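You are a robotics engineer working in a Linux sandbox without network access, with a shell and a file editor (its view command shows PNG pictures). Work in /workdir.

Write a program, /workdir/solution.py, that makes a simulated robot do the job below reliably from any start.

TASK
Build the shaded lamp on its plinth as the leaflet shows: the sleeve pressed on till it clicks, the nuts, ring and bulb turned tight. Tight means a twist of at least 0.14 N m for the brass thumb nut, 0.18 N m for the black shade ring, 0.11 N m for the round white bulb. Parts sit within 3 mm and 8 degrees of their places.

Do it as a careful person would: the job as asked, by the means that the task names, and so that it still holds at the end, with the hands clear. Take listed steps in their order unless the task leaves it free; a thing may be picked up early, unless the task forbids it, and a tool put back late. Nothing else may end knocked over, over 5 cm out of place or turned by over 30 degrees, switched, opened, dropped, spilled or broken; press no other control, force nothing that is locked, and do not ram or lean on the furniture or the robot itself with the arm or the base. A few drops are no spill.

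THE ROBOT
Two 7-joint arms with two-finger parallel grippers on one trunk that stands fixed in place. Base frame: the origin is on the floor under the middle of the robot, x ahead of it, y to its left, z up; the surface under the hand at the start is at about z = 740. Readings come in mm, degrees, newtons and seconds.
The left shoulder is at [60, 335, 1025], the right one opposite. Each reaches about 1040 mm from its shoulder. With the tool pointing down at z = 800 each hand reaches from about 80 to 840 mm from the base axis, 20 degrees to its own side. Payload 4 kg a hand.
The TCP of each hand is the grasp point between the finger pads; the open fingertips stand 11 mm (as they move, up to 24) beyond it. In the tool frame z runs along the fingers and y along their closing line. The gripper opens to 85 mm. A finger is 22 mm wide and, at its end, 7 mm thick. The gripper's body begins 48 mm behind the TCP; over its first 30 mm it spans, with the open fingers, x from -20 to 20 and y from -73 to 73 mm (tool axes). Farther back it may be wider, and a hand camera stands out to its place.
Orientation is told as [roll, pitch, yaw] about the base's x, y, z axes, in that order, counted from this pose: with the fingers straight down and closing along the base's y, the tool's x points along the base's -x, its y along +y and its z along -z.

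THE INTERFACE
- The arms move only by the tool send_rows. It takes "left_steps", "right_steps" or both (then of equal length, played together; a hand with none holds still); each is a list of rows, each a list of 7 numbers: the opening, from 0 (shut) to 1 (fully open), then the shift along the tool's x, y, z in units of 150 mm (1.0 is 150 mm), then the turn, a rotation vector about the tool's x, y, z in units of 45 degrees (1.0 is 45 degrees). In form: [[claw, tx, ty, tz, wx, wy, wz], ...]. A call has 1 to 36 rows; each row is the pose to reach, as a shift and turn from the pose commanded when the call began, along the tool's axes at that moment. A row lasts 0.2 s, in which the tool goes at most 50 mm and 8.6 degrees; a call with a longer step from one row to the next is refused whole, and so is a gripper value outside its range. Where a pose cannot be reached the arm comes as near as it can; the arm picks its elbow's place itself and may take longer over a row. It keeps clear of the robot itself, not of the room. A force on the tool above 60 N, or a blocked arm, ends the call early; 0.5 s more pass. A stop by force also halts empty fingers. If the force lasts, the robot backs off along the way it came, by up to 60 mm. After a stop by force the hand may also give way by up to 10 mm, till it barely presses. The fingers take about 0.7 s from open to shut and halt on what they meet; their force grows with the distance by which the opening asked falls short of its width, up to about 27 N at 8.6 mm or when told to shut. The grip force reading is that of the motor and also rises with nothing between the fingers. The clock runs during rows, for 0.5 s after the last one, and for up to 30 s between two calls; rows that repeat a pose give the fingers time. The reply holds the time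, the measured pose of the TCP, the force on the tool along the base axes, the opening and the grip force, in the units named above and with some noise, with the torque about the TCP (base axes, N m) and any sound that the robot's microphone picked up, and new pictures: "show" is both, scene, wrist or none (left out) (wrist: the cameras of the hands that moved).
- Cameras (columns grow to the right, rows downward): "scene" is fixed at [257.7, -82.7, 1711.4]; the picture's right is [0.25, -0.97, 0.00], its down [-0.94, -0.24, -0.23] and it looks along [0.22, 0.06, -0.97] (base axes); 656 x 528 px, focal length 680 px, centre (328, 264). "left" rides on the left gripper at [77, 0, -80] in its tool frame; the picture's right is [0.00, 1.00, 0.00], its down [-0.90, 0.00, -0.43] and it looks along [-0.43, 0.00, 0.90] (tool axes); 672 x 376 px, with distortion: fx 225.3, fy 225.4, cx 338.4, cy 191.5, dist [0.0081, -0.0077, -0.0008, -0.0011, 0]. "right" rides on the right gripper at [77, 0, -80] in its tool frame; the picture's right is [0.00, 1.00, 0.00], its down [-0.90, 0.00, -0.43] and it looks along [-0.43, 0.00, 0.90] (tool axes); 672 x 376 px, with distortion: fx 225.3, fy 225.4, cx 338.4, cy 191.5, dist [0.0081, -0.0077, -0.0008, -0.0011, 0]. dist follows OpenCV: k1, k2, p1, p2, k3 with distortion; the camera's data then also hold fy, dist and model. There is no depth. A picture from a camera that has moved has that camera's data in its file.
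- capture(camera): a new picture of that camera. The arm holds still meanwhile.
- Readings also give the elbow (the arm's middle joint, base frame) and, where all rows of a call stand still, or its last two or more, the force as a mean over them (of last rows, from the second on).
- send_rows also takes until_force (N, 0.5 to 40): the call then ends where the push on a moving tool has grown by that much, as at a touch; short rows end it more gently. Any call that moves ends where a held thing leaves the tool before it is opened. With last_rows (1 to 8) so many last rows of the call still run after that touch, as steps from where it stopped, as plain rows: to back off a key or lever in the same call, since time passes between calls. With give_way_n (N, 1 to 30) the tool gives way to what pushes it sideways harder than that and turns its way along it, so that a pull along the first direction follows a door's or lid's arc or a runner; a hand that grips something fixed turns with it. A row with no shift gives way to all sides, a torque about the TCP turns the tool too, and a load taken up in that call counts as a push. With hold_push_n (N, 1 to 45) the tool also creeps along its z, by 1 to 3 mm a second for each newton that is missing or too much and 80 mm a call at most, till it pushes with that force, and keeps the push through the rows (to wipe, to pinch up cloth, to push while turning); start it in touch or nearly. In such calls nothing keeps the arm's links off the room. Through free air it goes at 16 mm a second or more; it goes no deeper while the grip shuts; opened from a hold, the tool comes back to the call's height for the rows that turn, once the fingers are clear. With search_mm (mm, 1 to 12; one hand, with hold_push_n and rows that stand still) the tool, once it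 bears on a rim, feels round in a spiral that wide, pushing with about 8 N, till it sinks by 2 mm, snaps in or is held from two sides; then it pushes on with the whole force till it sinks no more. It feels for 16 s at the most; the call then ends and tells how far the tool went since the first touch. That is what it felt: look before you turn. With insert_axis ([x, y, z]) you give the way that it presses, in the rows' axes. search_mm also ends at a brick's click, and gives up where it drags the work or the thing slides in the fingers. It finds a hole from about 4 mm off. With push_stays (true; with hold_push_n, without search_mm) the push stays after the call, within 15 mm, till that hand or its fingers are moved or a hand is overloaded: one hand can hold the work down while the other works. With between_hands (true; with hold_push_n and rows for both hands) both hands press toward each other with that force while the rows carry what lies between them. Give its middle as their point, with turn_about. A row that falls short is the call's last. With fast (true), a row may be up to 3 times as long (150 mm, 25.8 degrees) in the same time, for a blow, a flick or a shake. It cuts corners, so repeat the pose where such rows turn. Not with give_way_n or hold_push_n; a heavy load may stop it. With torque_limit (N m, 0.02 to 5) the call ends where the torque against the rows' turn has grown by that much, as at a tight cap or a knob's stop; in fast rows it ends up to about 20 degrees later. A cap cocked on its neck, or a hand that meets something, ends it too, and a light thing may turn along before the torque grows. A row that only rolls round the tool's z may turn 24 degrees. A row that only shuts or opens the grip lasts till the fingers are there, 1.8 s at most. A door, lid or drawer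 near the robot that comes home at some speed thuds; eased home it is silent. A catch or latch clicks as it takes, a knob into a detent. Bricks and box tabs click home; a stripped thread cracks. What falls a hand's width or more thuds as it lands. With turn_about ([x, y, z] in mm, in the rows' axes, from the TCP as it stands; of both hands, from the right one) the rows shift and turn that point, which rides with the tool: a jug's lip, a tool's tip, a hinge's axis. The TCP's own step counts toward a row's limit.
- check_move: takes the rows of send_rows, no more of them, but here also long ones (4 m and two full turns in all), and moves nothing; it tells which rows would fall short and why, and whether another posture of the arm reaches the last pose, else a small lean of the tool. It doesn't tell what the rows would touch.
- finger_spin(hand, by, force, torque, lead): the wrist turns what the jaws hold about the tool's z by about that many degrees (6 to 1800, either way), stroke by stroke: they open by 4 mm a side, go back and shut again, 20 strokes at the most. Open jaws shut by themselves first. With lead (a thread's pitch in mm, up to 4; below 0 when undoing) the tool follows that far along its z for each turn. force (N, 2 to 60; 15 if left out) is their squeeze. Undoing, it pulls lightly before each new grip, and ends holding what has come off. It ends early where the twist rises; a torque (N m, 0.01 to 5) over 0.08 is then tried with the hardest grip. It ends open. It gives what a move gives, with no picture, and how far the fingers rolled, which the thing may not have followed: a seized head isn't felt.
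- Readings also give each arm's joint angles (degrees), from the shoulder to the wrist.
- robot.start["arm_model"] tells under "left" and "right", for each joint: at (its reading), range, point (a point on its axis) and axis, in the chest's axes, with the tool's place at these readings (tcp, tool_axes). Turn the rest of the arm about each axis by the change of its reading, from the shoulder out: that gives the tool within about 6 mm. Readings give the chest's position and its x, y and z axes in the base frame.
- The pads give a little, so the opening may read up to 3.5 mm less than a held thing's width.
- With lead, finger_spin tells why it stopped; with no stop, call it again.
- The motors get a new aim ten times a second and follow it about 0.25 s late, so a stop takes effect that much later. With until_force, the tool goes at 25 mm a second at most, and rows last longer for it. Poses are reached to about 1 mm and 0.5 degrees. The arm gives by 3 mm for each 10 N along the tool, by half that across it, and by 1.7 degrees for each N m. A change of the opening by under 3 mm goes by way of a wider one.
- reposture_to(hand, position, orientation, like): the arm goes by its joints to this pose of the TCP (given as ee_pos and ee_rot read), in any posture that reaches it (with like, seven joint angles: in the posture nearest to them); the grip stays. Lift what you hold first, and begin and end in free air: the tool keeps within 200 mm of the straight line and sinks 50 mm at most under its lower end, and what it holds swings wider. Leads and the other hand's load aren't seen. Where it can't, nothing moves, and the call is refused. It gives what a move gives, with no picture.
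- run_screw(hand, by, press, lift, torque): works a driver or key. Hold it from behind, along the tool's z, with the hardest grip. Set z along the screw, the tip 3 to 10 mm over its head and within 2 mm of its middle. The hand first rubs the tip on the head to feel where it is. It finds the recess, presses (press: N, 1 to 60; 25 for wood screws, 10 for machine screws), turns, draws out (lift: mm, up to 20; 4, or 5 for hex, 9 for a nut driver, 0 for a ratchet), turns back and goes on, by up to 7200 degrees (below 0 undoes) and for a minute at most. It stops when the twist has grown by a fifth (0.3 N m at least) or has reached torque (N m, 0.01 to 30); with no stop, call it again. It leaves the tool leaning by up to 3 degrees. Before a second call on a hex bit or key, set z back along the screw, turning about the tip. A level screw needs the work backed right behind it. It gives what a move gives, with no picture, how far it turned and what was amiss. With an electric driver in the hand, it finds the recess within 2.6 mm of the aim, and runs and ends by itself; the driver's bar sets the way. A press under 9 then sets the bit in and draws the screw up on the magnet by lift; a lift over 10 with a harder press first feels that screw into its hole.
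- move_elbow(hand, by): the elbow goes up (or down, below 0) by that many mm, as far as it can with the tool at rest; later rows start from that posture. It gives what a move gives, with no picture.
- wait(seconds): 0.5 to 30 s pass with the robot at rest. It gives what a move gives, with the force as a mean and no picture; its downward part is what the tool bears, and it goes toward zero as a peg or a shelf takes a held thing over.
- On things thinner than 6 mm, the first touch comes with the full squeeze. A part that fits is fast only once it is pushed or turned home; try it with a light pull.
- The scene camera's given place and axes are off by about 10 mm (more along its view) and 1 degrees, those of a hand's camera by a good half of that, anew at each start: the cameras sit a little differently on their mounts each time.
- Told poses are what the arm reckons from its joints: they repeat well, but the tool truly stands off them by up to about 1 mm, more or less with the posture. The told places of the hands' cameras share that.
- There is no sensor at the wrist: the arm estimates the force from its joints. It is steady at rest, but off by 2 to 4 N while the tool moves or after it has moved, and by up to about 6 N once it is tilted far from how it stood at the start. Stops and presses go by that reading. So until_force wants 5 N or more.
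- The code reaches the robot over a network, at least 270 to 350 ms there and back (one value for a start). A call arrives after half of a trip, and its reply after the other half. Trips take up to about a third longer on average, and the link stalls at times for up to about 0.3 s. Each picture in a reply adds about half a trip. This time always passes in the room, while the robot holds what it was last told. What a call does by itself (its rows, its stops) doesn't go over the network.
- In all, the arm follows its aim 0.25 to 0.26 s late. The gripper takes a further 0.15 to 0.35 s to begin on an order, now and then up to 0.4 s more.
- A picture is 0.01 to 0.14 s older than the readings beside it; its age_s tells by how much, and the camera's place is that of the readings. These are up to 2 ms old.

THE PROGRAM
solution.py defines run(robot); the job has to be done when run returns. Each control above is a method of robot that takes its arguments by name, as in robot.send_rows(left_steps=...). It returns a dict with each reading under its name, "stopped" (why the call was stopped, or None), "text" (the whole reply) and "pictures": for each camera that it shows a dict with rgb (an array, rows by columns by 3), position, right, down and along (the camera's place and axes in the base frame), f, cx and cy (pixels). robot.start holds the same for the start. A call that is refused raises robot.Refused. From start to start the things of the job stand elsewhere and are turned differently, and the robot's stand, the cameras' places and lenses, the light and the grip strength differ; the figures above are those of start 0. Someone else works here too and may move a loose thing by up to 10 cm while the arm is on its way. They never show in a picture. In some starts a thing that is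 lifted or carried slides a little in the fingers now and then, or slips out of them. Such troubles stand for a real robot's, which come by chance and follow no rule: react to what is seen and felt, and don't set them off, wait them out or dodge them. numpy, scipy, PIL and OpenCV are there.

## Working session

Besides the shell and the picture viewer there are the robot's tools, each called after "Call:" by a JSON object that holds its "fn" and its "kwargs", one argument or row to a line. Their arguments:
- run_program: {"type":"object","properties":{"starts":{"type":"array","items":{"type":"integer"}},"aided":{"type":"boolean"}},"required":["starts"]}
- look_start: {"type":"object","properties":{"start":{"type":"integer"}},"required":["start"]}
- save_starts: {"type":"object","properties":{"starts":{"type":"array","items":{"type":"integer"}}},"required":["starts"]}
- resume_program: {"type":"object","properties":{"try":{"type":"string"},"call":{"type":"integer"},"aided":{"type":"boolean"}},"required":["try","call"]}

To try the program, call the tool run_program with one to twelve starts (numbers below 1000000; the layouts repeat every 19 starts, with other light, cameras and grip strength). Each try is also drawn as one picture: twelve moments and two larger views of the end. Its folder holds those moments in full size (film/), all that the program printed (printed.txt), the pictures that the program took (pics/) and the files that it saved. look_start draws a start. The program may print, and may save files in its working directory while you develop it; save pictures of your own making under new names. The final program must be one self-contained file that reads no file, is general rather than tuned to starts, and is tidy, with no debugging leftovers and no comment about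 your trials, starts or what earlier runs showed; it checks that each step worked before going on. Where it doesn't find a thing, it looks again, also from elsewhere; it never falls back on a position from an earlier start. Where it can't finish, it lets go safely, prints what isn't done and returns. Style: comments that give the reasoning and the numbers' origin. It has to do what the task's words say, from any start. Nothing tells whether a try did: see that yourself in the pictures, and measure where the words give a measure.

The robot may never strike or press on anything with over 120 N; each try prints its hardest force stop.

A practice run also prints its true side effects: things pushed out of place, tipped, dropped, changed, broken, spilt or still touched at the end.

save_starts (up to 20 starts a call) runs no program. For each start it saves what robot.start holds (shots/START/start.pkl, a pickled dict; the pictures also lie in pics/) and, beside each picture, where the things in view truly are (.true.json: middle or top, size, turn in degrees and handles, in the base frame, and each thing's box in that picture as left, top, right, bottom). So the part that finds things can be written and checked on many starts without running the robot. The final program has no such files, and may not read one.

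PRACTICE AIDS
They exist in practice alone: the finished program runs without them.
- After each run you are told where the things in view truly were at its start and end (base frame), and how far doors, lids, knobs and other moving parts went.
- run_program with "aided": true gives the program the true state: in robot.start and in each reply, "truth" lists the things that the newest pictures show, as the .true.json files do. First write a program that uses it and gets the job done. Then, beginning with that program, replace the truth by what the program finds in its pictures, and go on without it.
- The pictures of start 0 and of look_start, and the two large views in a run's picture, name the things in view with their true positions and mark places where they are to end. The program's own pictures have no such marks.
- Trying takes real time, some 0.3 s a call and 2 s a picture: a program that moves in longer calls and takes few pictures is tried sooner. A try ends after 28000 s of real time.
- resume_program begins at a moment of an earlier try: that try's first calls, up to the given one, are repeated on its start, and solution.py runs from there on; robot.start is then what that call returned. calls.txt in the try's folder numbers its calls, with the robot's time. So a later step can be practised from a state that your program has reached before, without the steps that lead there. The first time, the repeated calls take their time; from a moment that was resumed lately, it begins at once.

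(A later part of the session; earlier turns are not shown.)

```bash
cd /workdir; cat dev/src/e_arm.py
```

```text
# ---------------------------------------------------------------- the arms

class Trouble(Exception):
    """A step went amiss; another try may mend it."""


class Link:
    """The robot's controls, with its latest readings."""

    def __init__(self, robot):
        self.robot, self.reading = robot, dict(robot.start)
        self.clicked = False    # the sleeve's catch was heard to take, and not to let go since

    def __call__(self, control, **arguments):
        try:
            reply = getattr(self.robot, control)(**arguments)
        except self.robot.Refused as refusal:
            raise Trouble(f'{control} was refused: {refusal}')
        self.reading.update(reply)
        for line in reply['text'].splitlines():
            if line.startswith('heard'):
                for sound in re.findall('snap|pop', line):
                    self.clicked = sound == 'snap'
        return reply


class Arm:
    UPPER, FORE, HAND = 421, 314, 310   # shoulder to elbow to wrist to TCP, from the arm's model

    def __init__(self, link, side):
        self.link, self.side, self.out = link, side, 1 if side == 'left' else -1
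        self.shoulder = np.array([60, 335 * self.out, 1025])
        self.rest = Pose([380, 440 * self.out, 1060], tool_axes(yaw=70 * self.out))    # above the leaflets
        self.aim, self.opening = self.pose, 85      # what it was last told
        self.strength = 27                          # of its full grip, till that has been read
        self.mount, self.mat = np.zeros(6), None    # of its camera
        self.held, self.in_hand = None, None        # a part, and its pose in the tool frame

    @property
    def pose(self):
        return Pose(self.link.reading[self.side + '_ee_pos'], tool_axes(*self.link.reading[self.side + '_ee_rot']))

    @property
    def width(self):
        return self.link.reading[self.side + '_grip_width']

    @property
    def grip_force(self):
        return self.link.reading[self.side + '_finger_force']

    def twist(self):
        """The torque against a forward roll of the upright tool, as a mean at rest."""
        return self.link('wait', seconds=0.5)[self.side + '_torque'][2]

    @property
    def wound(self):
        """The last joint's reading, signed so that it rises as the tool rolls forward."""
        return self.out * self.link.reading[self.side + '_joint angles'][6]

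    @property
    def flipped(self):
        """The wrist has passed through straight, and now bends the other way, near its stops."""
        return self.link.reading[self.side + '_joint angles'][5] < 0

    def posture(self, pose=None):
        """The last joint's angle (+-175 at most; it falls as the tool rolls forward), the wrist's
        bend (117 at most) and the wrist's distance from the shoulder (245 to 735 mm). For a pose
        yet to be reached, the elbow is reckoned up and 25 degrees outward, as the arm carries it."""
        elbow = self.link.reading[self.side + '_elbow'] - self.shoulder if pose is None else None
        pose = pose or self.pose
        wrist = pose(-self.HAND * UP) - self.shoulder
        reach = np.linalg.norm(wrist)
        if elbow is None:
            line = wrist / reach
            up = unit(UP - line * line[2])
            along = (self.UPPER ** 2 - self.FORE ** 2 + reach ** 2) / (2 * reach)
            across = math.sqrt(max(self.UPPER ** 2 - along ** 2, 0))
            elbow = along * line + across * (0.91 * up + 0.42 * self.out * np.cross(up, line))
        forearm = (wrist - elbow) @ pose.R
        return math.degrees(math.atan2(forearm[1], forearm[0])), angle(forearm, UP), reach

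    def strain(self, pose):
        """0 for a pose that is easy to take, more near the joints' ends, infinite beyond them."""
        roll, bend, reach = self.posture(pose)
        over = np.array([abs(roll) - 115, bend - 97, 40 - bend, (reach - 680) / 1.5, (305 - reach) / 1.5])
        return np.maximum(over, 0).sum() if over.max() < 33 else math.inf

    def route(self, start, end, step=40):
        """Poses along the straight line, a row apart. The tool rolls the way round that keeps
        its last joint off the stops."""
        lean = Rotation.from_matrix(swing(start.axis, end.axis)).as_rotvec(degrees=True)
        rest = (turn(lean, 1) @ start.R).T @ end.R
        roll = math.degrees(math.atan2(rest[1, 0], rest[0, 0]))
        here = start.gap(self.pose)
        by_joint = self.posture(None if here[1] < 3 and here[0] < 150 else start)[0] - self.posture(end)[0]
        if abs(by_joint - roll) > 200 and abs(roll) > 20:
            roll = by_joint + wrap(roll - by_joint)
        count = math.ceil(max(np.linalg.norm(end.p - start.p) / step, math.hypot(roll, *lean) / 8, 1))
        return [Pose(start.p + (end.p - start.p) * k, turn(lean, k) @ start.R).spun(roll * k)
                for k in np.arange(1, count + 1) / count]

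    def row(self, step):
        return [self.opening / 85, *map(float, step.p / 150),
                *map(float, Rotation.from_matrix(step.R).as_rotvec(degrees=True) / 45)]

    def reaches(self, poses):
        into = self.aim.inverse()
        rows = [self.row(into @ pose) for pose in poses[::-1][::math.ceil(len(poses) / 36)][::-1]]
        try:
            return 'fall short' not in self.link('check_move', **{self.side + '_steps': rows})['text']
        except Trouble:
            return False

    def send(self, rows, harmless='asked', **options):
        """Plays the rows, and returns whether one of the harmless stops ended them."""
        reply = self.link('send_rows', **{self.side + '_steps': rows}, **options)
        stopped, last = reply['stopped'] or '', Pose(np.multiply(rows[-1][1:4], 150), turn(rows[-1][4:], 45))
        # Rows count from the pose last told. The joints stick and slip by half a mm about that,
        # and give under a load, so it is reckoned on from the rows, as the robot does.
        if "row's line" in stopped and 'until_force' in options:
            self.aim = self.aim @ Pose(unit(last.p) * (unit(last.p) @ self.aim.inverse()(self.pose.p)))
        else:
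            self.aim = self.pose if stopped or 'out of reach' in reply['text'] else self.aim @ last
        if stopped and not re.search(harmless, stopped):
            raise Trouble(stopped)
        return bool(stopped)

    def trim(self):
        """After a move through the air: draws the reckoning a little towards the reading."""
        off = self.aim.inverse() @ self.pose
        self.aim = self.aim @ Pose(0.3 * off.p, turn(Rotation.from_matrix(off.R).as_rotvec(degrees=True), 0.3))

    def follow(self, poses, **options):
        """Goes through the poses, in calls of at most 36 rows and under half a turn."""
        while poses:
            here = self.aim
            count = next((k for k, pose in enumerate(poses[:36]) if here.gap(pose)[1] > 165), min(len(poses), 36))
            if self.send([self.row(here.inverse() @ pose) for pose in poses[:count]], **options):
                return True
            far, turned = self.aim.gap(poses[count - 1])
            if far > 5 or turned > 4:
                raise Trouble(f'the {self.side} arm fell short')
            if not options and here.gap(self.aim)[0] > 20:
                self.trim()
            poses = poses[count:]
        return False

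    def move(self, goal, step=25):
        far, turned = self.aim.gap(goal)
        if far > 0.3 or turned > 0.3:
            self.follow(self.route(self.aim, goal, step))

    def feel(self, goal, force=7, step=2):
        """Goes slowly towards the goal and returns whether it met something. A stop acts 0.25 s
        late, which at 2 mm a row adds about 8 N."""
        return self.follow(self.route(self.aim, goal, step), until_force=force)

    def grip(self, opening):
        opening = float(np.clip(opening, 0, 85))
        if opening != self.opening:
            self.opening = opening
            self.send([self.row(Pose())], 'left the tool')
        if not opening:
            self.strength = max(self.grip_force, 15)

    def squeeze(self, width, force):
        """The fingers' force grows evenly, to their full strength at 8.6 mm; friction takes 1.3 N.
        They would strike a firm grip at speed, so they stop first at the least step short of it."""
        opening = width - 8.6 * (force + 1.3) / self.strength
        if force > 6:
            self.grip(opening + 3.1)
        self.grip(opening)

    def roll(self, degrees, pitch=0.0, rate=12, **options):
        """Turns the tool about its z, following a thread of that pitch, and returns how far it got.
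        Above 14 degrees a row the last joint can't keep up, and the whole arm swings to help it."""
        start, count = self.aim, math.ceil(abs(degrees) / rate)
        self.send([[self.opening / 85, 0, 0, float(pitch * part / 360 / 150), 0, 0, float(part / 45)]
                   for part in degrees * np.arange(1, count + 1) / count], 'asked|left the tool', **options)
        x, y, _ = start.R.T @ self.aim.R[:, 0]
        return degrees / 2 + wrap(math.degrees(math.atan2(y, x)) - degrees / 2)

    def unwind(self, x=400):
        """Takes a plain posture high over the bench, whatever way the joints were wound."""
        self.link('reposture_to', hand=self.side, position=[x, 260 * self.out, 1060],
                  orientation=[0, 8, 25 * self.out], like=[-10, 25, -30, 85, 10, 75, 125])
        self.aim = self.pose

    def view(self, picture=None):
        """A new picture, or a given one, with what the hand and its load hide marked."""
        view = View(picture or self.link('capture', camera=self.side)['pictures'][self.side], self.mount)
        view.mat = self.mat
        for slab in hand_slabs(self.width)[:5]:
            view.block(self.pose(slab.reshape(-1, 3)))
        return view
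```

```bash
cd /workdir; sed -n 1,330p dev/src/f_job.py
```

```text
# ---------------------------------------------------------------- choosing a grasp

def grasps(part, leaning):
    """Ways to hold a part, as (cost, the tool's pose in the part's frame). The fingers close along
    the part's y. Leaning about that line, or holding it nearer a pad's edge, makes room."""
    height, width, beyond = part.grip
    if part.shape is SHADE:
        # Too wide for the jaws, it is pinched by its wall, which rises at 41 degrees.
        axes = tool_axes(49, 0, 90)
        return [(0, Pose([49, 0, height] - fingertip(width) * axes[:, 2], axes).spun(flip)) for flip in (0, 180)]
    ways = []
    for lean in range(-150, 151, 10) if leaning else [0]:
        axes = tool_axes(pitch=lean)
        ways += [(0.3 * abs(lean) + 2 * abs(aside) + 5 * short,
                  Pose(height * UP + axes @ [aside, 0, beyond - short - fingertip(width)], axes))
                 for aside in (0, 4, -4, 8, -8) for short in (0, 2)]
    return sorted(ways, key=lambda way: way[0])


@dataclass
class Plan:
    arm: Arm
    grasp: Pose     # the tool in the part's frame
    opening: float
    start: Pose     # the part as it lies, and where it goes, each spun to suit the arm
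    goal: Pose
    final: bool     # it goes onto the lamp, rather than onto the mat for a better hold


class Job:
    def __init__(self, robot):
        self.link = Link(robot)
        self.arms = [Arm(self.link, side) for side in ('left', 'right')]
        self.arm = self.arms[0]     # the one at work; the other keeps out of the way
        self.parts = kit()
        self.plinth = Part('plinth', PLINTH, 'wood', (0, 0, 0), 0, None, home=True)
        self.bench = None

    def things(self, but=None):
        """All that is known to lie on the bench."""
        return [t for t in [self.plinth] + self.parts if t.pose is not None and t not in (but, self.arm.held)]

    def lamp(self):
        return [t for t in self.things() if t.home]

    def base_of(self, part):
        """The part that this one is centred by."""
        shape = PLINTH if part.shape in (HOLDER, NUT) else HOLDER if part.shape in (INSERT, SLEEVE) else SLEEVE
        return next(t for t in self.lamp() if t.shape is shape)

    def seat(self, part):
        base = self.base_of(part)
        return base.pose @ Pose(np.subtract(part.seat, base.seat))

    # ------------------------------------------------------------ getting about

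    def use(self, arm):
        for other in self.arms:
            if other is not arm and other.pose.gap(other.rest)[0] > 30:
                self.arm = other
                self.park()
        self.arm = arm
        if arm and arm.flipped:
            self.straighten()

    def straighten(self):
        """Lifts the empty hand well clear, and takes a plain posture."""
        arm = self.arm
        arm.send([arm.row(arm.aim.inverse() @ pose)
                  for pose in arm.route(arm.aim, arm.aim.shifted(max(1000 - arm.aim.p[2], 1) * UP), 25)])
        arm.unwind()

    def park(self):
        try:
            self.travel(self.arm.rest)
        except Trouble:
            self.straighten()
            self.travel(self.arm.rest)

    def headroom(self):
        """A function that tells how far the hand and its load would be above everything."""
        arm, above = self.arm, self.bench.relief(self.things(), 8)
        points = np.vstack([*hand_points(round(arm.width)), *([arm.in_hand(arm.held.shape.rims)] if arm.held else [])])
        return lambda pose: above(pose(points)).min()

    def travel(self, goal):
        """Up, across and down. A load is carried as low as is clear, so that it can't fall far."""
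        arm, room = self.arm, self.headroom()
        start, step, clear = arm.aim, *((22, 10) if arm.held else (40, 15))
        for level in np.arange(min(start.p[2], goal.p[2]), 1150, 8):
            a, b = (pose.shifted(max(level - pose.p[2], 0) * UP) for pose in (start, goal))
            if all(room(pose) > clear for pose in [a] + arm.route(a, b, 10)):
                break
        up, down = bool(a.p[2] > start.p[2]), bool(b.p[2] > goal.p[2])
        # A corner's pose is given twice, or the arm, which lags, would cut it.
        arm.follow((arm.route(start, a, step) + [a]) * up + arm.route(a, b, step) + ([b] + arm.route(b, goal, step)) * down)

    # ------------------------------------------------------------ looking

    def look(self, pose, aim):
        """Three pictures of the aim: from 65 mm to either side of the tool's pose, and from there."""
        arm, room, views = self.arm, self.headroom(), []
        side = 65 * unit(np.cross(UP, aim - pose([77, 0, -80])))
        side *= 1 if side @ (arm.pose.p - pose.p) > 0 else -1
        for shift in (side, -side, 0):
            place = pose.shifted(shift)
            if arm.strain(place) == math.inf:
                place = pose.shifted(0.4 * shift + 25 * UP)
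            try:
                self.travel(place.shifted(max(16 - room(place), 0) * UP))
            except Trouble as trouble:
                if 'fell short' not in str(trouble) or not np.any(shift):
                    raise
            views.append(arm.view())
            if arm.held and np.any(shift):
                views[-1].block((arm.pose @ arm.in_hand)(arm.held.shape.rims))
        return views

    def look_round(self, arm, askew=0):
        """Pictures of the arm's half of the bench from all sides. The fingers pass over the
        tallest part, the standing bulb."""
        self.use(arm)
        arm.grip(85)
        board, views = self.bench.board, []
        for u, v, yaw, pitch, roll, distance in ((0, 60, 20, 5, 0, 330), (50, 0, 20, 0, 18, 240), (70, 180, 20, -8, 0, 250),
                                                 (-90, 190, 40, 8, 0, 230), (0, 220, 95, 0, 0, 250),
                                                 (-90, 170, 160, -5, 0, 260), (-80, 20, 190, -5, 10, 260)):
            aim, places = board([u, v * arm.out, BOARD.height]), []
            for more_yaw, more_pitch, farther in itertools.product((0, 25, -25, 50), (0, 12, -12), (0, 50, 100)):
                R = board.R @ tool_axes(roll * arm.out, pitch + more_pitch, (yaw + askew + more_yaw) * arm.out)
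                place = Pose(aim - R @ ([77, 0, -80] + (distance + farther) * np.array([-0.27, 0, 0.96])), R)
                cost = arm.strain(place) + 0.4 * abs(more_yaw) + abs(more_pitch) + 0.3 * farther
                if cost < math.inf and place.p[2] > board.p[2] + 130:
                    places.append((cost, place))
            if places:
                try:
                    self.travel(min(places, key=lambda p: p[0])[1])
                except Trouble as trouble:
                    if 'fell short' not in str(trouble):
                        raise
                views.append(arm.view())
        return views

    def survey(self):
        """Finds the board, calibrates both hand cameras on it, and finds the plinth and the parts."""
        views = {arm: [arm.view(self.link.reading['pictures'][arm.side])] for arm in self.arms}
        for x in (400, 520, 300):
            for arm in self.arms:
                arm.unwind(x)
                views[arm].append(arm.view())
                arm.mat = mat_colour(views[arm])
                for view in views[arm]:
                    view.mat, view.maps = arm.mat, {}
            board = find_board(sum(views.values(), []), TABLE)
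            if board:
                break
        else:
            raise Trouble('the work board is not to be seen')
        self.bench, spots = Bench(board, np.zeros((0, 3))), []
        for arm in self.arms:
            views[arm] = views[arm][-1:]
            for askew in (0, 30):
                views[arm] += self.look_round(arm, askew)
                calibration = calibrate(views[arm])
                if calibration:
                    arm.mount = calibration[0]
                    spots.append(calibration[1])
                    break
            else:
                raise Trouble(f'the {arm.side} camera shows too little to calibrate it')
        every = sum(views.values(), [])
        board = find_board(every, TABLE) or board
        for way in board.R.T[:2]:
            board = best_fit(BOARD, board, np.outer((0, 4.5, -4.5), way), every, (5, 5, 3), (0.01, 0.01, 2))[0]

        # Calibration leaves a camera's place along the tool unsure by 2 mm, so both cameras are
        # made to agree on the board's height: the table's stated one, if they bear that out.
        heights = [fit(BOARD, board, views[arm], (2, 2, 3), (0.01, 0.01, 0.3), 2.5)[0].p[2] for arm in self.arms]
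        board.p[2] = TABLE if abs(np.mean(heights) - TABLE) < 3.5 else np.mean(heights)
        mat = board(sheet_of_points(np.arange(-110, 110, 6), np.arange(-255, 255, 6), BOARD.height))
        for arm, height in zip(self.arms, heights):
            arm.mount[:3] += (height - board.p[2]) * np.array([0, -0.43, 0.9])
            shown = [(view, *view.project(mat)) for view in views[arm]]
            arm.mat = np.median(np.vstack([lookup(v.rgb, uv)[v.sees(uv, d) & (d < 380)] for v, uv, d in shown]), 0)
            for view in views[arm]:
                view.remount(arm.mount)
                view.mat, view.maps = arm.mat, {}
        board = fit(BOARD, board, every, (2, 2, 0.01), (0.01, 0.01, 0.5), 2)[0]
        self.bench = Bench(board, np.vstack(spots))
        self.plinth.pose, share, _ = fit(PLINTH, board @ Pose([PLINTH_BACK, 0, BOARD.height], turn(UP, 90)),
                                         every, (1.5, 1.5, 0.3), (0.01, 0.01, 1), 2)
        if share < 0.25:
            raise Trouble('the plinth is not in its blocks')
        self.find_missing(every)
        if any(part.pose is None for part in self.parts):
            self.find_missing(every + sum((self.look_round(arm, 45) for arm in self.arms[::-1]), []))

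    def places(self, round_about=None, radius=0):
        """Points within some radius, or over the lamp's end of the table, up to the next board."""
        board = self.bench.board
        u, v, _ = (10, 0, 0) if round_about is None else board.inverse()(round_about)
        far_u, far_v = (180, 288) if round_about is None else (radius, radius)
        return board(sheet_of_points(np.arange(u - far_u, u + far_u, 3), np.arange(v - far_v, v + far_v, 3), 0))

    def find_missing(self, views):
        """The big parts go first, so that a small one is not taken for a feature of theirs."""
        for part in sorted(self.parts, key=lambda p: -p.shape.size):
            if part.pose is None:
                part.pose = locate(part, views, self.bench, self.things(), self.places())

    def find(self, part, views):
        """Looks for a loose part where it was, then round there, then all over the bench."""
        was, part.pose = part.pose, None
        for radius in (15, 130) if was else ():
            part.pose = locate(part, views, self.bench, self.things(), self.places(was(part.shape.middle), radius))
            if part.pose:
                return
        views = list(views)
        for askew, arm in itertools.product((0, 45), sorted(self.arms, key=lambda a: a is not self.arm)):
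            views += self.look_round(arm, askew)
            self.find_missing(views)
            if part.pose:
                return
        raise Trouble(f'the {part.name} is not to be seen')

    def keep_track(self, views, but):
        """Follows any other loose part that should show in these pictures and has been moved."""
        for part in self.things(but):
            middle = part.pose(part.shape.middle)
            shown = [v for v in views if v.sees(*v.project(middle)) and np.linalg.norm(v.pose.p - middle) < 300]
            if not part.home and len(shown) > 1 and likeness(part, middle[None], part.pose.R[None], shown)[0][0] < 0.3:
                part.pose = locate(part, views, self.bench, self.things(part), self.places(middle, 130)) or part.pose

    def find_lamp(self, part, views, covers=()):
        """Measures anew, with the hand as it is now held, the part that this one is centred by."""
        base, lamp = self.base_of(part), self.lamp()
        covers = [t for t in lamp if t not in (base, part)] + list(covers)
        pose, share, amount = fit(base.shape, base.pose, views, (1.5, 1.5, 1), (0.01, 0.01, 0.01 if base.shape.round else 0.7), 3, covers)
        if share > 0.2:
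            moved = pose.shifted((base.pose.p[2] - pose.p[2]) * UP) @ base.pose.inverse()     # its height is known
            for thing in lamp:
                thing.pose = moved @ thing.pose

    def see_held(self, view):
        """Measures how the part sits in the fingers. One picture can't tell near from far, but the
        pads fix it sideways and it can only have slid downward."""
        arm, part = self.arm, self.arm.held
        expected, tries = arm.pose @ arm.in_hand, []
        shift, twist = ((3, 3, 3), (6, 6, 6)) if part.shape is SHADE else ((0.15, 0.7, 4), (0.5, 4, 0.3))
        for slid in (0, 4, 8):
            pose, share, _ = fit(part.shape, expected.shifted(-slid * UP), [view], shift, twist, 4, axes=arm.pose.R)
            tries.append((share - 0.01 * slid, pose))
        share, pose = max(tries, key=lambda t: t[0])
        if share > 0.25:
            if part.shape is not SHADE and angle(pose.axis, expected.axis) < 4:
                pose = fit(part.shape, Pose(pose(part.shape.middle) - expected.R @ part.shape.middle, expected.R),
                           [view], shift, (0.01,) * 3, 2, axes=arm.pose.R)[0]
            arm.in_hand = arm.pose.inverse() @ pose

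    # ------------------------------------------------------------ planning

    def free_spots(self, part):
        """A few places on the mat with room round them, near the plinth, which both arms reach."""
        points = self.bench.board(sheet_of_points(np.arange(-135, 136, 5), np.arange(-280, 281, 5), BOARD.height))
        flat = abs(self.bench.relief(self.things(part), 0)(points)) < 0.5
        room = 5 * cv2.distanceTransform(np.uint8(flat), cv2.DIST_L2, 5) - part.shape.radius * (1 if part.shape.round else 0.6)
        merit = np.minimum(room, 35) - 0.08 * np.linalg.norm(points - self.plinth.pose.p, axis=2)
        spots = []
        for _ in range(3):
            spots.append(points[np.unravel_index(merit.argmax(), merit.shape)])
            merit[np.linalg.norm(points - spots[-1], axis=2) < 50] = -1e3
        return spots

    def goals(self, part, final):
        """Where a part may be put next, as (cost, pose)."""
        spins = range(0, 360, 15 if final else 30) if part.shape.round else (0, 180)
        if final:
            return [(0, self.seat(part).spun(spin)) for spin in spins]
        # Let go within 15 degrees of upright, it settles so. One that is upside down can't be
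        # turned over in one go; it is laid on its side first.
        tilts = [(0, 0), (15, 15)] + [(60, 90), (70, 100)] * (part.pose.tilt > 115) if part.shape.round else [(0, 0)]
        goals = []
        for (rank, spot), (cost, tilt), spin in itertools.product(enumerate(self.free_spots(part)), tilts, spins):
            for sign in (1, -1) if tilt else (1,):
                R = self.plinth.pose.spun(spin).R @ turn([0, 1, 0], sign * tilt)
                middle = spot - ((part.shape.rims - part.shape.middle) @ R[2]).min() * UP
                goals.append((cost + 4 * rank, Pose(middle - R @ part.shape.middle, R)))
        return goals

    def options(self, part, final):
        """Plans to take the part to a goal, cheapest first."""
        tight, wide = (self.bench.relief(self.things(part), margin) for margin in (1.5, 7))
        width = part.grip[1]

        def weigh(arm, tool, opening):
            """The cost of having the open hand there, and how much higher it would have to be."""
            lean = angle(tool.axis, -UP)
            cost = arm.strain(tool) + 0.3 * lean if lean < 62 else math.inf
            if cost == math.inf:
                return cost, 0
            pads, body = hand_points(round(opening))
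            pads = tool(np.vstack([pads, hand_points(round(width))[0], pads - 30 * UP]))
            body = tool(np.vstack([body, body - 30 * UP]) if lean > 10 else body)
            gap = min(tight(pads).min() - 1, wide(body).min() - 3)
            return cost + 15 * (wide(pads).min() < min(gap, 0)), max(-gap, 0)

        goals, options = self.goals(part, final), []
        starts = [part.pose.spun(spin) for spin in (range(0, 360, 15) if part.shape.round else (0, 180))]
        openings = [(0, 10)] if part.shape is SHADE else [(0, width + 18), (12, width + 8)]
        for (own, grasp), arm in itertools.product(grasps(part, not final or part.shape is BULB), self.arms):
            if len(options) > 12 and own > options[12][0] - 10:
                break
            picks = []
            for start, (extra, opening) in itertools.product(starts, openings):
                cost, low = weigh(arm, start @ grasp, opening)
                if cost < math.inf and low < 2.5:
                    picks.append((cost + extra + 25 * low + 0.06 * arm.pose.gap(start @ grasp)[1], start, opening))
            picks = sorted(picks, key=lambda p: p[0])[:3]
            puts = []
            for extra, goal in goals if picks else ():
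                cost, low = weigh(arm, goal @ grasp, width + 8)
                if cost < math.inf and low < (2.5 if final else 7) + (part.thread.length if final and part.thread else 0):
                    turned = abs(arm.posture(goal @ grasp)[0] - arm.posture(picks[0][1] @ grasp)[0])
                    puts.append((cost + extra + 8 * low + 0.03 * turned, goal if final else goal.shifted(low * UP)))
            for (a, start, opening), (b, goal) in itertools.product(picks, sorted(puts, key=lambda p: p[0])[:2]):
                options.append((own + a + b + 10 * (arm is not self.arm), Plan(arm, grasp, opening, start, goal, final)))
            options.sort(key=lambda o: o[0])
        return [plan for _, plan in options]
```

```bash
cd /workdir; sed -n '331,$p' dev/src/f_job.py
```

```text
    def plan(self, part):
        """Straight onto the lamp if it can be; else onto the mat first. A tilted nut always goes
        by the mat, as it must sit true in the fingers."""
        for final in (False,) if part.shape is NUT and part.pose.tilt > 12 else (True, False):
            for plan in self.options(part, final)[:12]:
                arm, there = plan.arm, plan.start @ plan.grasp
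                self.use(arm)
                stops = [arm.pose, there @ Pose(-55 * UP), there, there.shifted(40 * UP),
                         (plan.goal @ plan.grasp).shifted((part.entry + 20) * UP), plan.goal @ plan.grasp]
                if arm.reaches(sum((arm.route(a, b) for a, b in zip(stops, stops[1:])), [])):
                    return plan
        raise Trouble(f'neither hand can get at the {part.name}')

    # ------------------------------------------------------------ handling

    def pick_up(self, part):
        """Looks at the part from where the hand starts its approach, as it may have been moved."""
        if part.pose is None:
            self.find(part, [])
        for looks in range(5):
            plan = self.plan(part)
            arm, there = plan.arm, plan.start @ plan.grasp
            ready = there @ Pose(-55 * UP)
            arm.grip(plan.opening)
            far, turned = arm.pose.gap(ready)
            if looks == 4 or (looks and far < 35 and turned < 25):
                break
            views = self.look(ready, part.pose(part.shape.middle))
            self.find(part, views)
            self.keep_track(views, part)
        if far > 35:
            self.travel(ready)
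        arm.move(ready)
        met = arm.feel(there, 9, 4)
        if met and arm.pose.gap(there)[0] > 3.5:
            arm.move(ready)
            raise Trouble(f'the fingers met something on the way to the {part.name}')
        if met:
            arm.move(arm.pose.shifted(UP))
        off = (arm.pose.inverse() @ there).p * [1, 0, 1]   # closing centres it along y
        arm.grip(0)
        if not max(part.grip[1] - 3.5, 1.2) < arm.width < part.grip[1] + 3:
            trouble = Trouble(f'the fingers closed to {arm.width} mm on the {part.name}')
            arm.grip(plan.opening)
            arm.move(ready)
            raise trouble
        arm.held, arm.in_hand, part.pose = part, Pose(off) @ plan.grasp.inverse(), plan.start
        return plan

    def let_go(self):
        """Opens a little and draws back along the fingers, which clears the shade's rim too."""
        arm, part = self.arm, self.arm.held
        part.pose, arm.held = arm.pose @ arm.in_hand, None
        arm.grip(part.grip[1] + 8)
        arm.move(arm.pose @ Pose(-35 * UP), 12)

    def set_down(self, goal):
        arm = self.arm
        self.travel((goal @ arm.in_hand.inverse()).shifted(20 * UP))
        before = arm.in_hand
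        self.see_held(arm.view())
        slid = (arm.pose @ before).p[2] - (arm.pose @ arm.in_hand).p[2]
        arm.feel((goal @ before.inverse()).shifted((max(slid, 0) - 1) * UP))
        self.let_go()

    def put_on(self, part, spun):
        """Lowers the held part onto the lamp. If it stops on a rim, it is lifted, and tried again
        after a new look, a little to one side."""
        arm = self.arm
        # A nut is set on its stud. The ring and the bulb are let go 3 mm short of their thread:
        # as that takes hold it jerks them, which in a hard grip can pop the sleeve's catch.
        short = 3 if part.shape in (RING, BULB) else 0
        level = (part.thread.length if part.thread else 0) + short
        aside = [(0, 0)] + [(r * math.cos(a), r * math.sin(a)) for r, first in ((1.0, 0), (1.9, 0.8))
                            for a in first + np.arange(4) * math.pi / 2]

        def tool(height, x=0, y=0):
            return Pose(self.seat(part).p + [x, y, height], spun.R) @ arm.in_hand.inverse()

        for x, y in aside:
            views = self.look(tool(part.entry + 18), self.seat(part).p)
            self.see_held(views[-1])
            views[-1].block((arm.pose @ arm.in_hand)(part.shape.rims))
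            self.find_lamp(part, views)
            if not part.shape.round:
                spun = min((self.seat(part).spun(s) for s in (0, 180)), key=lambda seat: seat.gap(spun)[1])
            arm.move(tool(part.entry + 4, x, y))
            arm.feel(tool(level - (0 if short else 2.5), x, y), 6)
            left = (arm.pose @ arm.in_hand).p[2] - self.seat(part).p[2] - level
            if part.shape is SLEEVE and left < 5 and not self.link.clicked:
                arm.feel(tool(-7, x, y), 18, 1)
            if self.link.clicked if part.shape is SLEEVE else left < 3.5:
                part.placed, part.tight, part.left = True, False, level - short
                return self.let_go()
            arm.move(arm.pose.shifted((part.entry + 6 - level - left) * UP), 8)
        raise Trouble(f'the {part.name} does not go on')

    def over(self, part, height):
        """Chooses the arm and the upright pose of its tool over the part's seat."""
        poses = [(arm.strain(pose) + 0.05 * arm.pose.gap(pose)[1] + 15 * (arm is not self.arm), arm, pose)
                 for arm in self.arms for yaw in range(0, 360, 15)
                 for pose in [Pose(self.seat(part).p + height * UP, tool_axes(yaw=yaw))]]
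        _, arm, pose = min(poses, key=lambda p: p[0])
        self.use(arm)
        return pose

    def inspect(self, part):
        """How far above its seat the part stands on the lamp; None if it is not there."""
        pose = self.over(part, part.shape.height + 55)
        self.arm.grip(max(self.arm.opening, 60))
        views = self.look(pose, self.seat(part).p)
        part.home = False
        self.find_lamp(part, views, [part])
        seat, lamp = self.seat(part), self.lamp()
        travel = part.thread.length if part.thread else 3
        pose, share, _ = max((fit(part.shape, seat.shifted(height * UP), views, (1.5, 1.5, 3), (3, 3, 0.5), 3, lamp)
                              for height in (0, travel / 2, travel)), key=lambda f: f[1])
        off = seat.inverse() @ pose
        if share < 0.25 or math.hypot(*off.p[:2]) > 3.5 or off.tilt > 10:
            part.placed = False
            self.find(part, views)
            return None
        part.pose = seat.shifted(off.p[2] * UP)
        return off.p[2]

    def reach_round(self, part, left):
        """Brings the open fingers down round a part that stands on the lamp, that far above its
        seat. Returns where the TCP is to be when the part is home."""
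        height, width, beyond = part.grip
        pose = self.over(part, height - beyond + fingertip(width) + left)
        arm = self.arm
        arm.grip(width + 8)
        self.travel(pose.shifted((part.shape.height - height + beyond + 16) * UP))
        if arm.feel(pose, 9, 3):
            raise Trouble(f'the fingers met something on the way to the {part.name}')
        return pose.p - left * UP

    def draw_off(self, part):
        self.arm.grip(part.grip[1] + 8)
        self.arm.move(self.arm.aim.shifted(40 * UP))

    def find_axis(self, part):
        """Where the part's axis is, for the open hand round it, to 0.2 mm: the camera's error
        cancels between two pictures taken half a turn apart."""
        arm = self.arm
        if arm.wound < 20:
            arm.roll(25 - arm.wound)
            arm.trim()
        views = [arm.view()]
        arm.roll(-180)
        arm.trim()
        pose, share, _ = fit(part.shape, part.pose, views + [arm.view()], (2, 2, 2), (0.01,) * 3, 3, self.lamp())
        return (pose if share > 0.2 else part.pose).p[:2]

    def screw(self, part, seen):
        """Runs the part down its thread, of which so much was seen to be left, and tightens it.

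        The arm's joints stick and slip by half a mm, and the sleeve's catch lets go when 3 N push
        the bulb aside, or 5 N the ring. Hence a well centred hand, and a grip light enough to
        slide while the part runs free; only the last few degrees are turned in a firm one. The
        grip caps the twist, so nothing can be stripped."""
        thread, width, smooth = part.thread, part.grip[1], part.shape is BULB
        # Light strokes end short of the seat where the pads would catch on flats, else past it.
        margin, light, firm = -60 if smooth else 45, thread.light, thread.firm
        part.left = max(part.left, seen - 1.5)
        home, arm = self.reach_round(part, max(part.left, 0)), self.arm
        home[:2] = self.find_axis(part)
        least = min(part.left, 0) - 1.5 * thread.pitch
        for _ in range(30):
            free = part.left / thread.pitch * 360 - margin
            need = min(free, 300) if free > 20 else 30 if smooth else 90
            if arm.wound + 0.9 * need > 150 and arm.wound > -110:
                arm.roll((-135 - arm.wound) / 0.9)      # the last joint, of +-175, takes 0.9 of a roll
                arm.trim()
            arm.move(Pose(home + max(part.left, 0) * UP, swing(arm.aim.axis, -UP) @ arm.aim.R))
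            if free > 20:
                # The bulb is left to slide down between the pads, which lightens the plinth.
                arm.squeeze(width, light)
                rolled = arm.roll(need, 0 if smooth else thread.pitch)
                light += np.clip(thread.light - arm.grip_force, -0.5, 1.5) * smooth
                arm.grip(width + 7)
            else:
                arm.squeeze(width, firm)
                rolled = arm.roll(14, 0, 4) if smooth else arm.roll(need, thread.pitch * (part.left > 0), 4, torque_limit=0.18)
                # The proof: 2.5 mm more at the pads wind the arm up till they slip. The reading is
                # off by 0.1 N m, but nearly alike with the fingers shut and open.
                arm.roll(math.degrees(5 / width), 0, 5)
                twist = arm.twist()
                arm.grip(width + 7)
                twist -= arm.twist()
                part.tight = twist > thread.tight + 0.04
                if twist > thread.tight / 2:
                    firm = min(1.15 * firm, 1.5 * thread.firm)
                elif smooth:
                    margin -= 120
            part.left -= rolled / 360 * thread.pitch
            if part.tight or part.left < least or self.sleeve_is_loose():
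                break
        self.draw_off(part)

    def sleeve_is_loose(self):
        return any(part.placed for part in self.parts if part.shape is SLEEVE) and not self.link.clicked

    def click_home(self):
        """Presses the sleeve on again. Its catch takes only after it has been lifted clear, which
        is done by the topmost part that is fixed to it."""
        part = [part for part in self.parts if part.placed and part.shape in (SLEEVE, RING, BULB)][-1]
        left = self.inspect(part)
        if left is None:
            raise Trouble(f'the {part.name} is no longer on the lamp')
        self.reach_round(part, left)
        arm = self.arm
        pose = Pose([*self.find_axis(part), arm.aim.p[2]], arm.aim.R)
        arm.move(pose)
        arm.grip(0)
        arm.move(pose.shifted(12 * UP), 3)
        arm.feel(pose.shifted(-UP), 12)
        if part.shape is BULB:
            # A push through the bulb tips the sleeve, so the fingertips go past it onto the ring.
            arm.grip(48)
            ring = self.parts[-2]
            pose = pose.shifted((self.seat(ring).p[2] + RING.height + fingertip(48) - pose.p[2]) * UP)
            arm.feel(pose, 10, 3)
        if not self.link.clicked:
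            arm.feel(pose.shifted(-10 * UP), 18, 1)
        arm.send([arm.row(arm.aim.inverse() @ pose.shifted(2 * UP))], 'left the tool')
        self.draw_off(part)

    def mount(self, part):
        """One of the leaflet's steps, taken on from wherever the part has got to."""
        if self.sleeve_is_loose():
            self.click_home()
        left = self.inspect(part) if part.placed else None
        if left is None:
            for _ in range(4):
                plan = self.pick_up(part)
                if plan.final:
                    break
                self.set_down(plan.goal)
            else:
                raise Trouble(f'the {part.name} will not stand upright')
            self.put_on(part, plan.goal)
            left = self.inspect(part)
        if left is not None and part.thread and not part.tight and not self.sleeve_is_loose():
            self.screw(part, left)
            left = self.inspect(part)
        if self.sleeve_is_loose():
            raise Trouble("the sleeve's catch let go")
        if left is None or left > 2.5:
            part.placed = left is not None and part.thread is not None
            part.tight = False
            raise Trouble(f'the {part.name} is not on its seat')
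        if part.thread and not part.tight:
            raise Trouble(f'the {part.name} is not yet tight')
        part.home = True

    def recover(self):
        """Leaves the hand empty, clear and in a plain posture. What it held goes back where it lay."""
        arm, part = self.arm, self.arm.held
        if part and arm.width < max(part.grip[1] - 6, 1):
            part.pose, arm.held = arm.pose @ arm.in_hand, None      # it slipped out near here
        if arm.held:
            self.set_down(part.pose)
        elif arm.width > 1:
            arm.grip(max(arm.opening, arm.width + 7 * (arm.width > arm.opening + 1)))
        self.straighten()

    def build(self):
        self.survey()
        for part in self.parts:
            for attempt in range(TRIES):
                try:
                    if attempt:
                        self.recover()
                    self.mount(part)
                    break
                except Trouble as trouble:
                    print(f'The {part.name} is not on yet: {trouble}.')
            else:
                raise Trouble(f'{TRIES} tries at the {part.name} failed')
            print(f'The {part.name} is on.')


def run(robot):
    job = Job(robot)
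    try:
        job.build()
        print('The lamp is built.')
    except Trouble as trouble:
        print(f'Stopped: {trouble}. Not done:', ', '.join(part.name for part in job.parts if not part.home))
    try:
        if job.arm.held or not job.parts[-1].home:
            job.recover()
        if job.bench:
            job.use(None)
    except Trouble as trouble:
        print(f'The hands are not parked: {trouble}.')
```

```bash
cd /workdir; cat dev/hooks.py dev/x_few.py dev/x_exp.py dev/lg.sh dev/sl.sh dev/replay.py dev/t5.py dev/lib.py dev/sub.py; ls w | head -100; ls runs
```

```text
# ======== development hooks
import builtins, time, os, traceback, pickle, resource
_log = open('log.txt', 'w'); _T0 = time.time(); _J = [None]
def L(*a): builtins.print('%4.0f/%4.0f' % (_J[0].link.reading['time'] if _J[0] else 0, time.time() - _T0), *a, file=_log, flush=True)
def print(*a): L('##', *a); builtins.print(*[str(x)[:110] for x in a])
def r1(x): return np.round(x, 1).tolist()
_KEY = {'plinth': 'lamp plinth', 'holder': 'porcelain', 'thumb nut': 'thumb nut', 'insert': 'contact insert', 'sleeve': 'sleeve', 'shade': 'enamel', 'shade ring': 'shade ring', 'bulb': 'white bulb'}
_TR = {}
def vs(part, pose):
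    if pose is None: return 'NONE'
    c = pose(part.shape.height / 2 * UP); s = f'{r1(c)} tilt {pose.tilt:.0f}'
    T = [t for t in _TR.get('now', []) if _KEY[part.name] in t['name']]
    if T:
        t = min(T, key=lambda t: np.linalg.norm(c - t['centre'])); s += f" | err {r1(c - t['centre'])} true tilt {t['tilt']}"
    return s
_call = Link.__call__; _N = [0]; _JF = [5]
def call(self, control, **kw):
    try: r = _call(self, control, **kw)
    except Trouble as t: L('  REFUSED', t); raise
    _N[0] += 1
    if r.get('truth'): _TR['now'] = r['truth']
    side = kw.get('hand') or kw.get('camera') or ('left' if 'left_steps' in kw else 'right' if 'right_steps' in kw else _J[0].arm.side)
    ex = [x[:170] for x in r['text'].split('\n') if not x.startswith(('left_', 'right_', 'time', 'chest', 'left joints', 'right joints', 'every row', 'stopped'))]
    if control == 'check_move':
        if ex: L('   check', ex)
    elif control == 'capture': L('   pic', side)
    else:
        g = self.reading; rows = kw.get(side + '_steps', [])
        L(f'   {_N[0]} {side[0].upper()} {control if control != "send_rows" else len(rows)}', 'f%d' % kw['until_force'] if 'until_force' in kw else '', g[side + '_ee_pos'], g[side + '_ee_rot'], 'F', g[side + '_ft_force'], 'Tz', g[side + '_torque'][2], 'w', g[side + '_grip_width'], g[side + '_finger_force'], 'j', np.round(g[side + '_joint angles']).astype(int).tolist()[_JF[0]:], (r['stopped'] or '').replace('the force on the tool changed by as much as was asked', 'TOUCH').replace('the commanded pose', 'cmd')[11:110], ex or '')
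    return r
Link.__call__ = call
_send = Arm.send
def send(self, rows, *a, **o):
    told = self.aim @ Pose(np.multiply(rows[-1][1:4], 150), turn(rows[-1][4:], 45))
    r = _send(self, rows, *a, **o); _E.append(self.pose.p - told.p)
    if not r and np.linalg.norm(_E[-1]) > 1.5: L('      off', r1(_E[-1]))
    return r
_E = []; Arm.send = send
_fit = fit; _F = [None]
def fit(shape, pose, views, *a, **k):
    r = _fit(shape, pose, views, *a, **k); _F[0] = r; _F.append(r); del _F[1:-6]; return r
_locate = locate
def locate(part, views, bench, others, places):
    t = time.time(); p = _locate(part, views, bench, others, places)
    L('  locate', part.name, places.shape[:2], vs(part, p), '%.1fs' % (time.time() - t)); return p
def hook(name, before=None, after=None):
    f = getattr(Job, name)
    def g(self, *a, **k):
        L(' >', name, *[x.name for x in a if isinstance(x, Part)])
        s = before(self, *a) if before else None
        try: r = f(self, *a, **k)
        except Trouble as t: L(' !', name, t); raise
        if after: L(' <', name, after(self, r, s, *a))
        return r
    setattr(Job, name, g)
hook('survey', after=lambda j, r, s: f'board {r1(j.bench.board.p)} foot {j.bench.foot.round(2)} mounts {[r1(a.mount) for a in j.arms]} plinth {r1(j.plinth.pose.p)}')
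hook('plan', after=lambda j, p, s, part: f'{p.arm.side} final {p.final} lean {angle(p.grasp.axis, -UP):.0f} grasp {r1(p.grasp.p)} open {p.opening:.0f} picktilt {angle((p.start @ p.grasp).axis, -UP):.0f} posture {r1(p.arm.posture(p.start @ p.grasp))} -> {r1(p.goal.p)} tilt {p.goal.tilt:.0f} posture {r1(p.arm.posture(p.goal @ p.grasp))}')
hook('find_lamp', before=lambda j, part, *a: j.base_of(part).pose, after=lambda j, r, s, part, *a: f'{j.base_of(part).name} moved {r1(j.base_of(part).pose.p - s.p)} {s.gap(j.base_of(part).pose)[1]:.2f}deg share {_F[0][1]:.2f} n {_F[0][2]:.0f} ' + vs(j.base_of(part), j.base_of(part).pose))
hook('see_held', before=lambda j, v: j.arm.in_hand, after=lambda j, r, s, v: f'moved {r1(j.arm.in_hand(j.arm.held.shape.middle) - s(j.arm.held.shape.middle))} {angle(s.axis, j.arm.in_hand.axis):.1f}deg shares {[round(float(f[1]), 2) for f in _F[-4:]]} ' + vs(j.arm.held, j.arm.pose @ j.arm.in_hand))
hook('inspect', after=lambda j, r, s, part: f'left {r if r is None else round(float(r), 1)} shares {[round(float(f[1]), 2) for f in _F[-3:]]} ' + vs(part, part.pose))
hook('screw', after=lambda j, r, s, part, *a: f'tight {part.tight} left {part.left:.1f}')
hook('find_axis', after=lambda j, r, s, part: f'{np.round(r, 2)} was {r1(part.pose.p)} z {_F[0][0].p[2]:.1f} share {_F[0][1]:.2f} ' + vs(part, _F[0][0]))
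_tw = Arm.twist; _TW = []
def twist(self):
    _TW.append(_tw(self))
    if len(_TW) % 2 == 0: L('  PROOF', round(_TW[-2] - _TW[-1], 2), self.link.clicked)
    return _TW[-1]
Arm.twist = twist
for _n in ('pick_up', 'put_on', 'set_down', 'recover', 'look_round', 'click_home', 'straighten'): hook(_n)
def _state(j):
    P = lambda p: None if p is None else (p.p, p.R)
    return dict(board=P(j.bench.board), foot=j.bench.foot, things=[(P(t.pose), t.placed, t.home, t.left, t.tight) for t in [j.plinth] + j.parts], arm=j.arms.index(j.arm),
                arms=[(a.mount, a.mat, P(a.aim), a.opening, a.strength) for a in j.arms], clicked=j.link.clicked, n=_N[0])
def _load(j, f):
    s = pickle.load(open(f, 'rb')); P = lambda p: None if p is None else Pose(*p); b = P(s['board']); _N[0] = s['n']
    y = np.linspace(-100, 100, 40); j.bench = Bench(b, b(np.c_[s['foot'][0] + s['foot'][1] * y + 50 * math.tan(math.radians(36)), y, 0 * y + 50]))
    for t, (p, *r) in zip([j.plinth] + j.parts, s['things']): t.pose = P(p); t.placed, t.home, t.left, t.tight = r
    for a, (m, mat, aim, o, st) in zip(j.arms, s['arms']): a.mount, a.mat, a.aim, a.opening, a.strength = m, mat, P(aim), o, st
    j.arm, j.link.clicked = j.arms[s['arm']], s['clicked']
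_mount = Job.mount
def mount(self, part):
    pickle.dump(_state(self), open(f'state_{_N[0]}.pkl', 'wb')); L('=== mount', part.name, 'at call', _N[0]); _mount(self, part)
Job.mount = mount
_init = Job.__init__
def init(self, robot): _init(self, robot); _J[0] = self
Job.__init__ = init
_run = run
def run(robot):
    try: _run(robot)
    except Exception: L(traceback.format_exc()); builtins.print(traceback.format_exc()[-600:])
    L('aim error median', np.median(np.abs(_E), 0).round(2))
TRIES = 2

# ---- experiment helpers
def exp_begin(robot, side):
    job = Job(robot); _JF[0] = 7; arm = job.arms[side == 'right']; job.link.clicked = True; arm.opening = round(arm.width); return job, job.link, arm
def spin(arm, **k):
    L('spin', k); r = arm.link('finger_spin', hand=arm.side, **k); arm.aim = arm.pose; arm.opening = min(arm.width, 85); return r
def upright(arm, p): arm.move(Pose(p, swing(arm.aim.axis, -UP) @ arm.aim.R))
def j7(arm): return arm.out * arm.link.reading[arm.side + '_joint angles'][6]
def peek(arm, *keys):
    r = arm.link('capture', camera=arm.side)
    T = [(t['name'].split()[-1], t['centre'], t['yaw'], t['tilt']) for t in r['truth'] if any(k in t['name'] for k in keys or ('shade ring', 'sleeve', 'plinth'))]
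    L('   truth', T); return {t[0]: t for t in T}
def resnap(arm):
    for k in range(4):
        if arm.link.clicked: return
        L('RESNAP'); arm.grip(arm.width + 8); arm.aim = p = arm.pose; arm.grip(0); arm.move(p.shifted(12 * UP), 3); arm.feel(p.shifted(-1 * UP), 10, 2)
        if not arm.link.clicked: arm.feel(p.shifted(-7 * UP), 18, 1)
        arm.grip(arm.width + 8); arm.move(p); L('clicked', arm.link.clicked)
def safe(f, *a, **k):
    try: return f(*a, **k)
    except Trouble as t: L('   (trouble)', str(t)[:60])
def roll(arm, degrees, feed=0.0, rate=23.5, **o):
    count = math.ceil(abs(degrees) / rate + 1e-6)
    return safe(arm.send, [[arm.opening / 85, 0, 0, float(feed * k / 150), 0, 0, float(degrees * k / 45)] for k in np.arange(1, count + 1) / count], **o)
#!/bin/bash
# lg.sh RUN_startS [from_time to_time]: short log (no moves) or full log between robot times
f=/workdir/runs/$1/log.txt
if [ -z "$2" ]; then grep -v -E '^ *[0-9]+/ *[0-9]+ +([0-9]+ [LR] |pic|> (plan|find_lamp|see_held|look_round|inspect|put_on|screw))' $f | sed -E 's/^ *([0-9]+)\/ *[0-9]+ +/\1 /; s/, /,/g; s/true tilt/tt/' | cut -c1-${W:-200}
else awk -F/ -v a=$2 -v b=$3 '$1+0>=a && $1+0<=b' $f | grep -v -E ' pic |> (plan|find_lamp|see_held)' | sed -E 's/^ *([0-9]+)\/ *[0-9]+ +/\1 /; s/, /,/g; s/true tilt/tt/; s/hand\): //' | cut -c1-${W:-260}; fi
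#!/bin/bash
# sl.sh RUN_startS: compact experiment log
grep -v ' pic ' /workdir/runs/$1/log.txt | sed -E "s/^ *([0-9]+)\/ *[0-9]+ +/\1 /; s/, /,/g; s/\.0([],])/\1/g; s/[()']//g; s/ hand://" | cut -c1-${W:-200}
exec(open('/workdir/dev/lib.py').read())
def rundir(st): return sorted(glob.glob(f'/workdir/runs/01[567]_start{st}'))[-1]
class Fake:
    Refused=KeyError
    def __init__(s,d):
        s.start={'pictures':{k:loadpic(f'{d}/pics/000_{k}.png') for k in('left','right')},'time':0}
        for k in('left','right'):
            t=View(s.start['pictures'][k]).told@CAM.inverse()
            s.start.update({k+'_ee_pos':t.p,k+'_ee_rot':Rotation.from_matrix(t.R@TOOL_DOWN).as_euler('xyz',degrees=True),k+'_grip_width':85})
def replay(st,d=None):
    d=d or rundir(st); job=Job(Fake(d))
    files={k:sorted(glob.glob(f'{d}/pics/*_{k}.png'))[1:] for k in('left','right')}
    job.allviews=[]
    def nxt(arm):
        v=mkview(files[arm.side].pop(0),arm.mount); blockhand(v); v.mat=arm.mat; v.side=arm.side; job.allviews.append(v); return v
    old=Arm.view
    for arm in job.arms:
        arm.unwind=lambda x=0:None
        arm.view=lambda picture=None,arm=arm: old(arm,picture) if picture else nxt(arm)
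    used=set()
    def look_round(arm,askew=0):
        if arm in used: return []
        used.add(arm); return [nxt(arm) for _ in range(min(NV,len(files[arm.side])))]
    job.look_round=look_round
    return job
NV=7
KEY={'plinth':'lamp plinth','holder':'porcelain','thumb nut':'thumb nut','insert':'contact insert','sleeve':'sleeve','shade':'enamel','shade ring':'shade ring','bulb':'white bulb'}
def vs(part,pose,T):
    if pose is None: return 99,'NONE'
    c=pose(part.shape.height/2*UP); t=min([t for t in T if KEY[part.name] in t['name']],key=lambda t:np.linalg.norm(c-t['centre']))
    e=c-t['centre']; dt=abs(pose.tilt-t['tilt'])
    return max(np.linalg.norm(e),dt/3),f"{part.name} err {e.round(1)} tilt {pose.tilt:.0f}/{t['tilt']}"
exec(open('/workdir/dev/replay.py').read())
for st in map(int,sys.argv[1:]):
    job=replay(st); T,B=truth(st); t=time.time()
    try: job.survey()
    except Trouble as e: print(st,e)
    b=job.bench.board
    out=[s for e,s in (vs(p,p.pose,T) for p in [job.plinth]+job.parts) if e>2.3]
    print(st,'board',(B.inverse()@b).p.round(1)[:2],'%.2f'%B.gap(b)[1],'plinth',(B.inverse()(job.plinth.pose.p)-[50,0,0]).round(1),out,'%.0fs'%(time.time()-t),flush=True)
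    pickle.dump(dict(board=(b.p,b.R),foot=job.bench.foot,things=[(t.name,None if t.pose is None else (t.pose.p,t.pose.R)) for t in [job.plinth]+job.parts],mounts=[a.mount for a in job.arms],mats=[a.mat for a in job.arms]),open(f'/workdir/w/survey{st}.pkl','wb'))
import sys,json,glob,os,pickle,time
exec(''.join(open(f).read() for f in sorted(glob.glob('/workdir/dev/src/*.py'))))
def loadpic(f):
    d=json.load(open(f.replace('.png','.json'))); d['rgb']=cv2.imread(f)[:,:,::-1].copy(); return d
CAM=Pose([77,0,-80],np.array([[0,1,0],[-0.9024,0,-0.4309],[-0.4309,0,0.9024]]).T)
def mkview(f,mount=np.zeros(6),w=85):
    v=View(loadpic(f),mount); v.file=f; v.tool=v.told@CAM.inverse(); v.w=w
    return v
def getviews(run,side,cal=slice(1,8)):
    V=[mkview(f) for f in sorted(glob.glob(f'/workdir/runs/{run}/pics/*_{side}.png'))]
    cf=f'/workdir/w/cal_{run}_{side}.npy'
    if os.path.exists(cf): m=np.load(cf)
    else:
        m=calibrate(V[cal])[0]; np.save(cf,m)
    for v in V: v.remount(m); blockhand(v)
    return V,m
def draw(v,items,c,half,out=300,gamma=0.8):
    uv,d=v.project(np.array(c,float)); s=out/(2*half*225/d)
    M=np.array([[-s,0,out/2+s*uv[0]],[0,-s,out/2+s*uv[1]]])
    im=cv2.warpAffine(np.ascontiguousarray((255*(v.rgb/255.)**gamma).astype(np.uint8)[:,:,::-1]),M,(out,out),flags=cv2.INTER_CUBIC)
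    for shape,pose in items:
        rows=shape.outline(pose.inverse()(v.pose.p)); p,d=v.project(pose(rows[:,:3])); ok=v.sees(p,d)
        for q,o in zip(p@M[:,:2].T+M[:,2],ok): cv2.circle(im,(int(q[0]*16),int(q[1]*16)),14,(255,0,255) if o else (255,128,0),-1,cv2.LINE_AA,4)
    return im
def sheet(ims,n,f='/workdir/w/a.png'):
    ims=list(ims)+[np.zeros_like(ims[0])]*(-len(ims)%n)
    cv2.imwrite(f,np.vstack([np.hstack(ims[i:i+n]) for i in range(0,len(ims),n)]))
SH={'thumb nut':NUT,'contact insert':INSERT,'sleeve':SLEEVE,'shade ring':RING,'white bulb':BULB,'porcelain':HOLDER,'enamel':SHADE}
def truth(st):
    T={}
    for f in glob.glob(f'/workdir/shots/{st%19}/pics/*.true.json'):
        j=json.load(open(f))
        for x in j if isinstance(j,list) else j['things']: T[(x['name'],tuple(x['centre']))]=x
    T=list(T.values())
    b=[t for t in T if t['name']=='shaded lamp work board'][0]
    B=Pose([*b['centre'][:2],752],turn(UP,b['yaw']+90))
    return T,B

def blockhand(v,w=85):
    for slab in hand_slabs(w)[:5]: v.block(v.tool(slab.reshape(-1,3)))
def sub(p,*pairs):
    p='/workdir/dev/src/'+p if '/' not in p else p
    s=open(p).read()
    for a,b in pairs:
        assert s.count(a)==1,(p,a,s.count(a))
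        s=s.replace(a,b)
    open(p,'w').write(s)
a.png
b_old.py
cal_006_start21_left.npy
cal_006_start21_right.npy
cal_006_start23_left.npy
cal_006_start23_right.npy
cal_006_start27_left.npy
cal_006_start27_right.npy
cal_006_start29_left.npy
cal_006_start29_right.npy
cal_006_start31_left.npy
cal_006_start31_right.npy
cal_006_start36_left.npy
cal_006_start36_right.npy
cols.pkl
e1.py
e10.py
e11.py
e2.py
e3.py
e4.py
e5.py
e6.py
e7.py
e8.py
e9.py
ecommon.py
ed1.py
ed2.py
leaf.png
m.png
mem.log
o1
o1.txt
o2
o2.txt
parts.png
q.py
q2.py
q3.py
q4.py
scenes0.png
scenes1.png
scenes2.png
survey114.pkl
survey115.pkl
survey116.pkl
survey117.pkl
survey118.pkl
survey119.pkl
survey120.pkl
survey121.pkl
survey122.pkl
survey123.pkl
survey124.pkl
survey125.pkl
survey126.pkl
survey127.pkl
survey128.pkl
survey129.pkl
survey130.pkl
survey131.pkl
survey132.pkl
002_start14
003_start14
004_start14
005_start14
006_start21
006_start23
006_start27
006_start29
006_start31
006_start36
007_start14
008_start14
009_start14
009_start33
009_start52
009_start71
009_start90
010_start90
011_start33
012_start33
013_start33
014_start114
014_start116
014_start125
015_start114
015_start116
015_start125
016_start117
016_start118
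016_start119
016_start120
016_start121
016_start122
016_start123
016_start124
017_start115
017_start126
017_start127
017_start128
017_start129
017_start130
017_start131
017_start132
018_start114
018_start115
018_start120
018_start128
019_start114
020_start114
021_start114
022_start114
023_start114
024_start114
025_start114
026_start114
027_start114
028_start114
029_start114
030_start114
```

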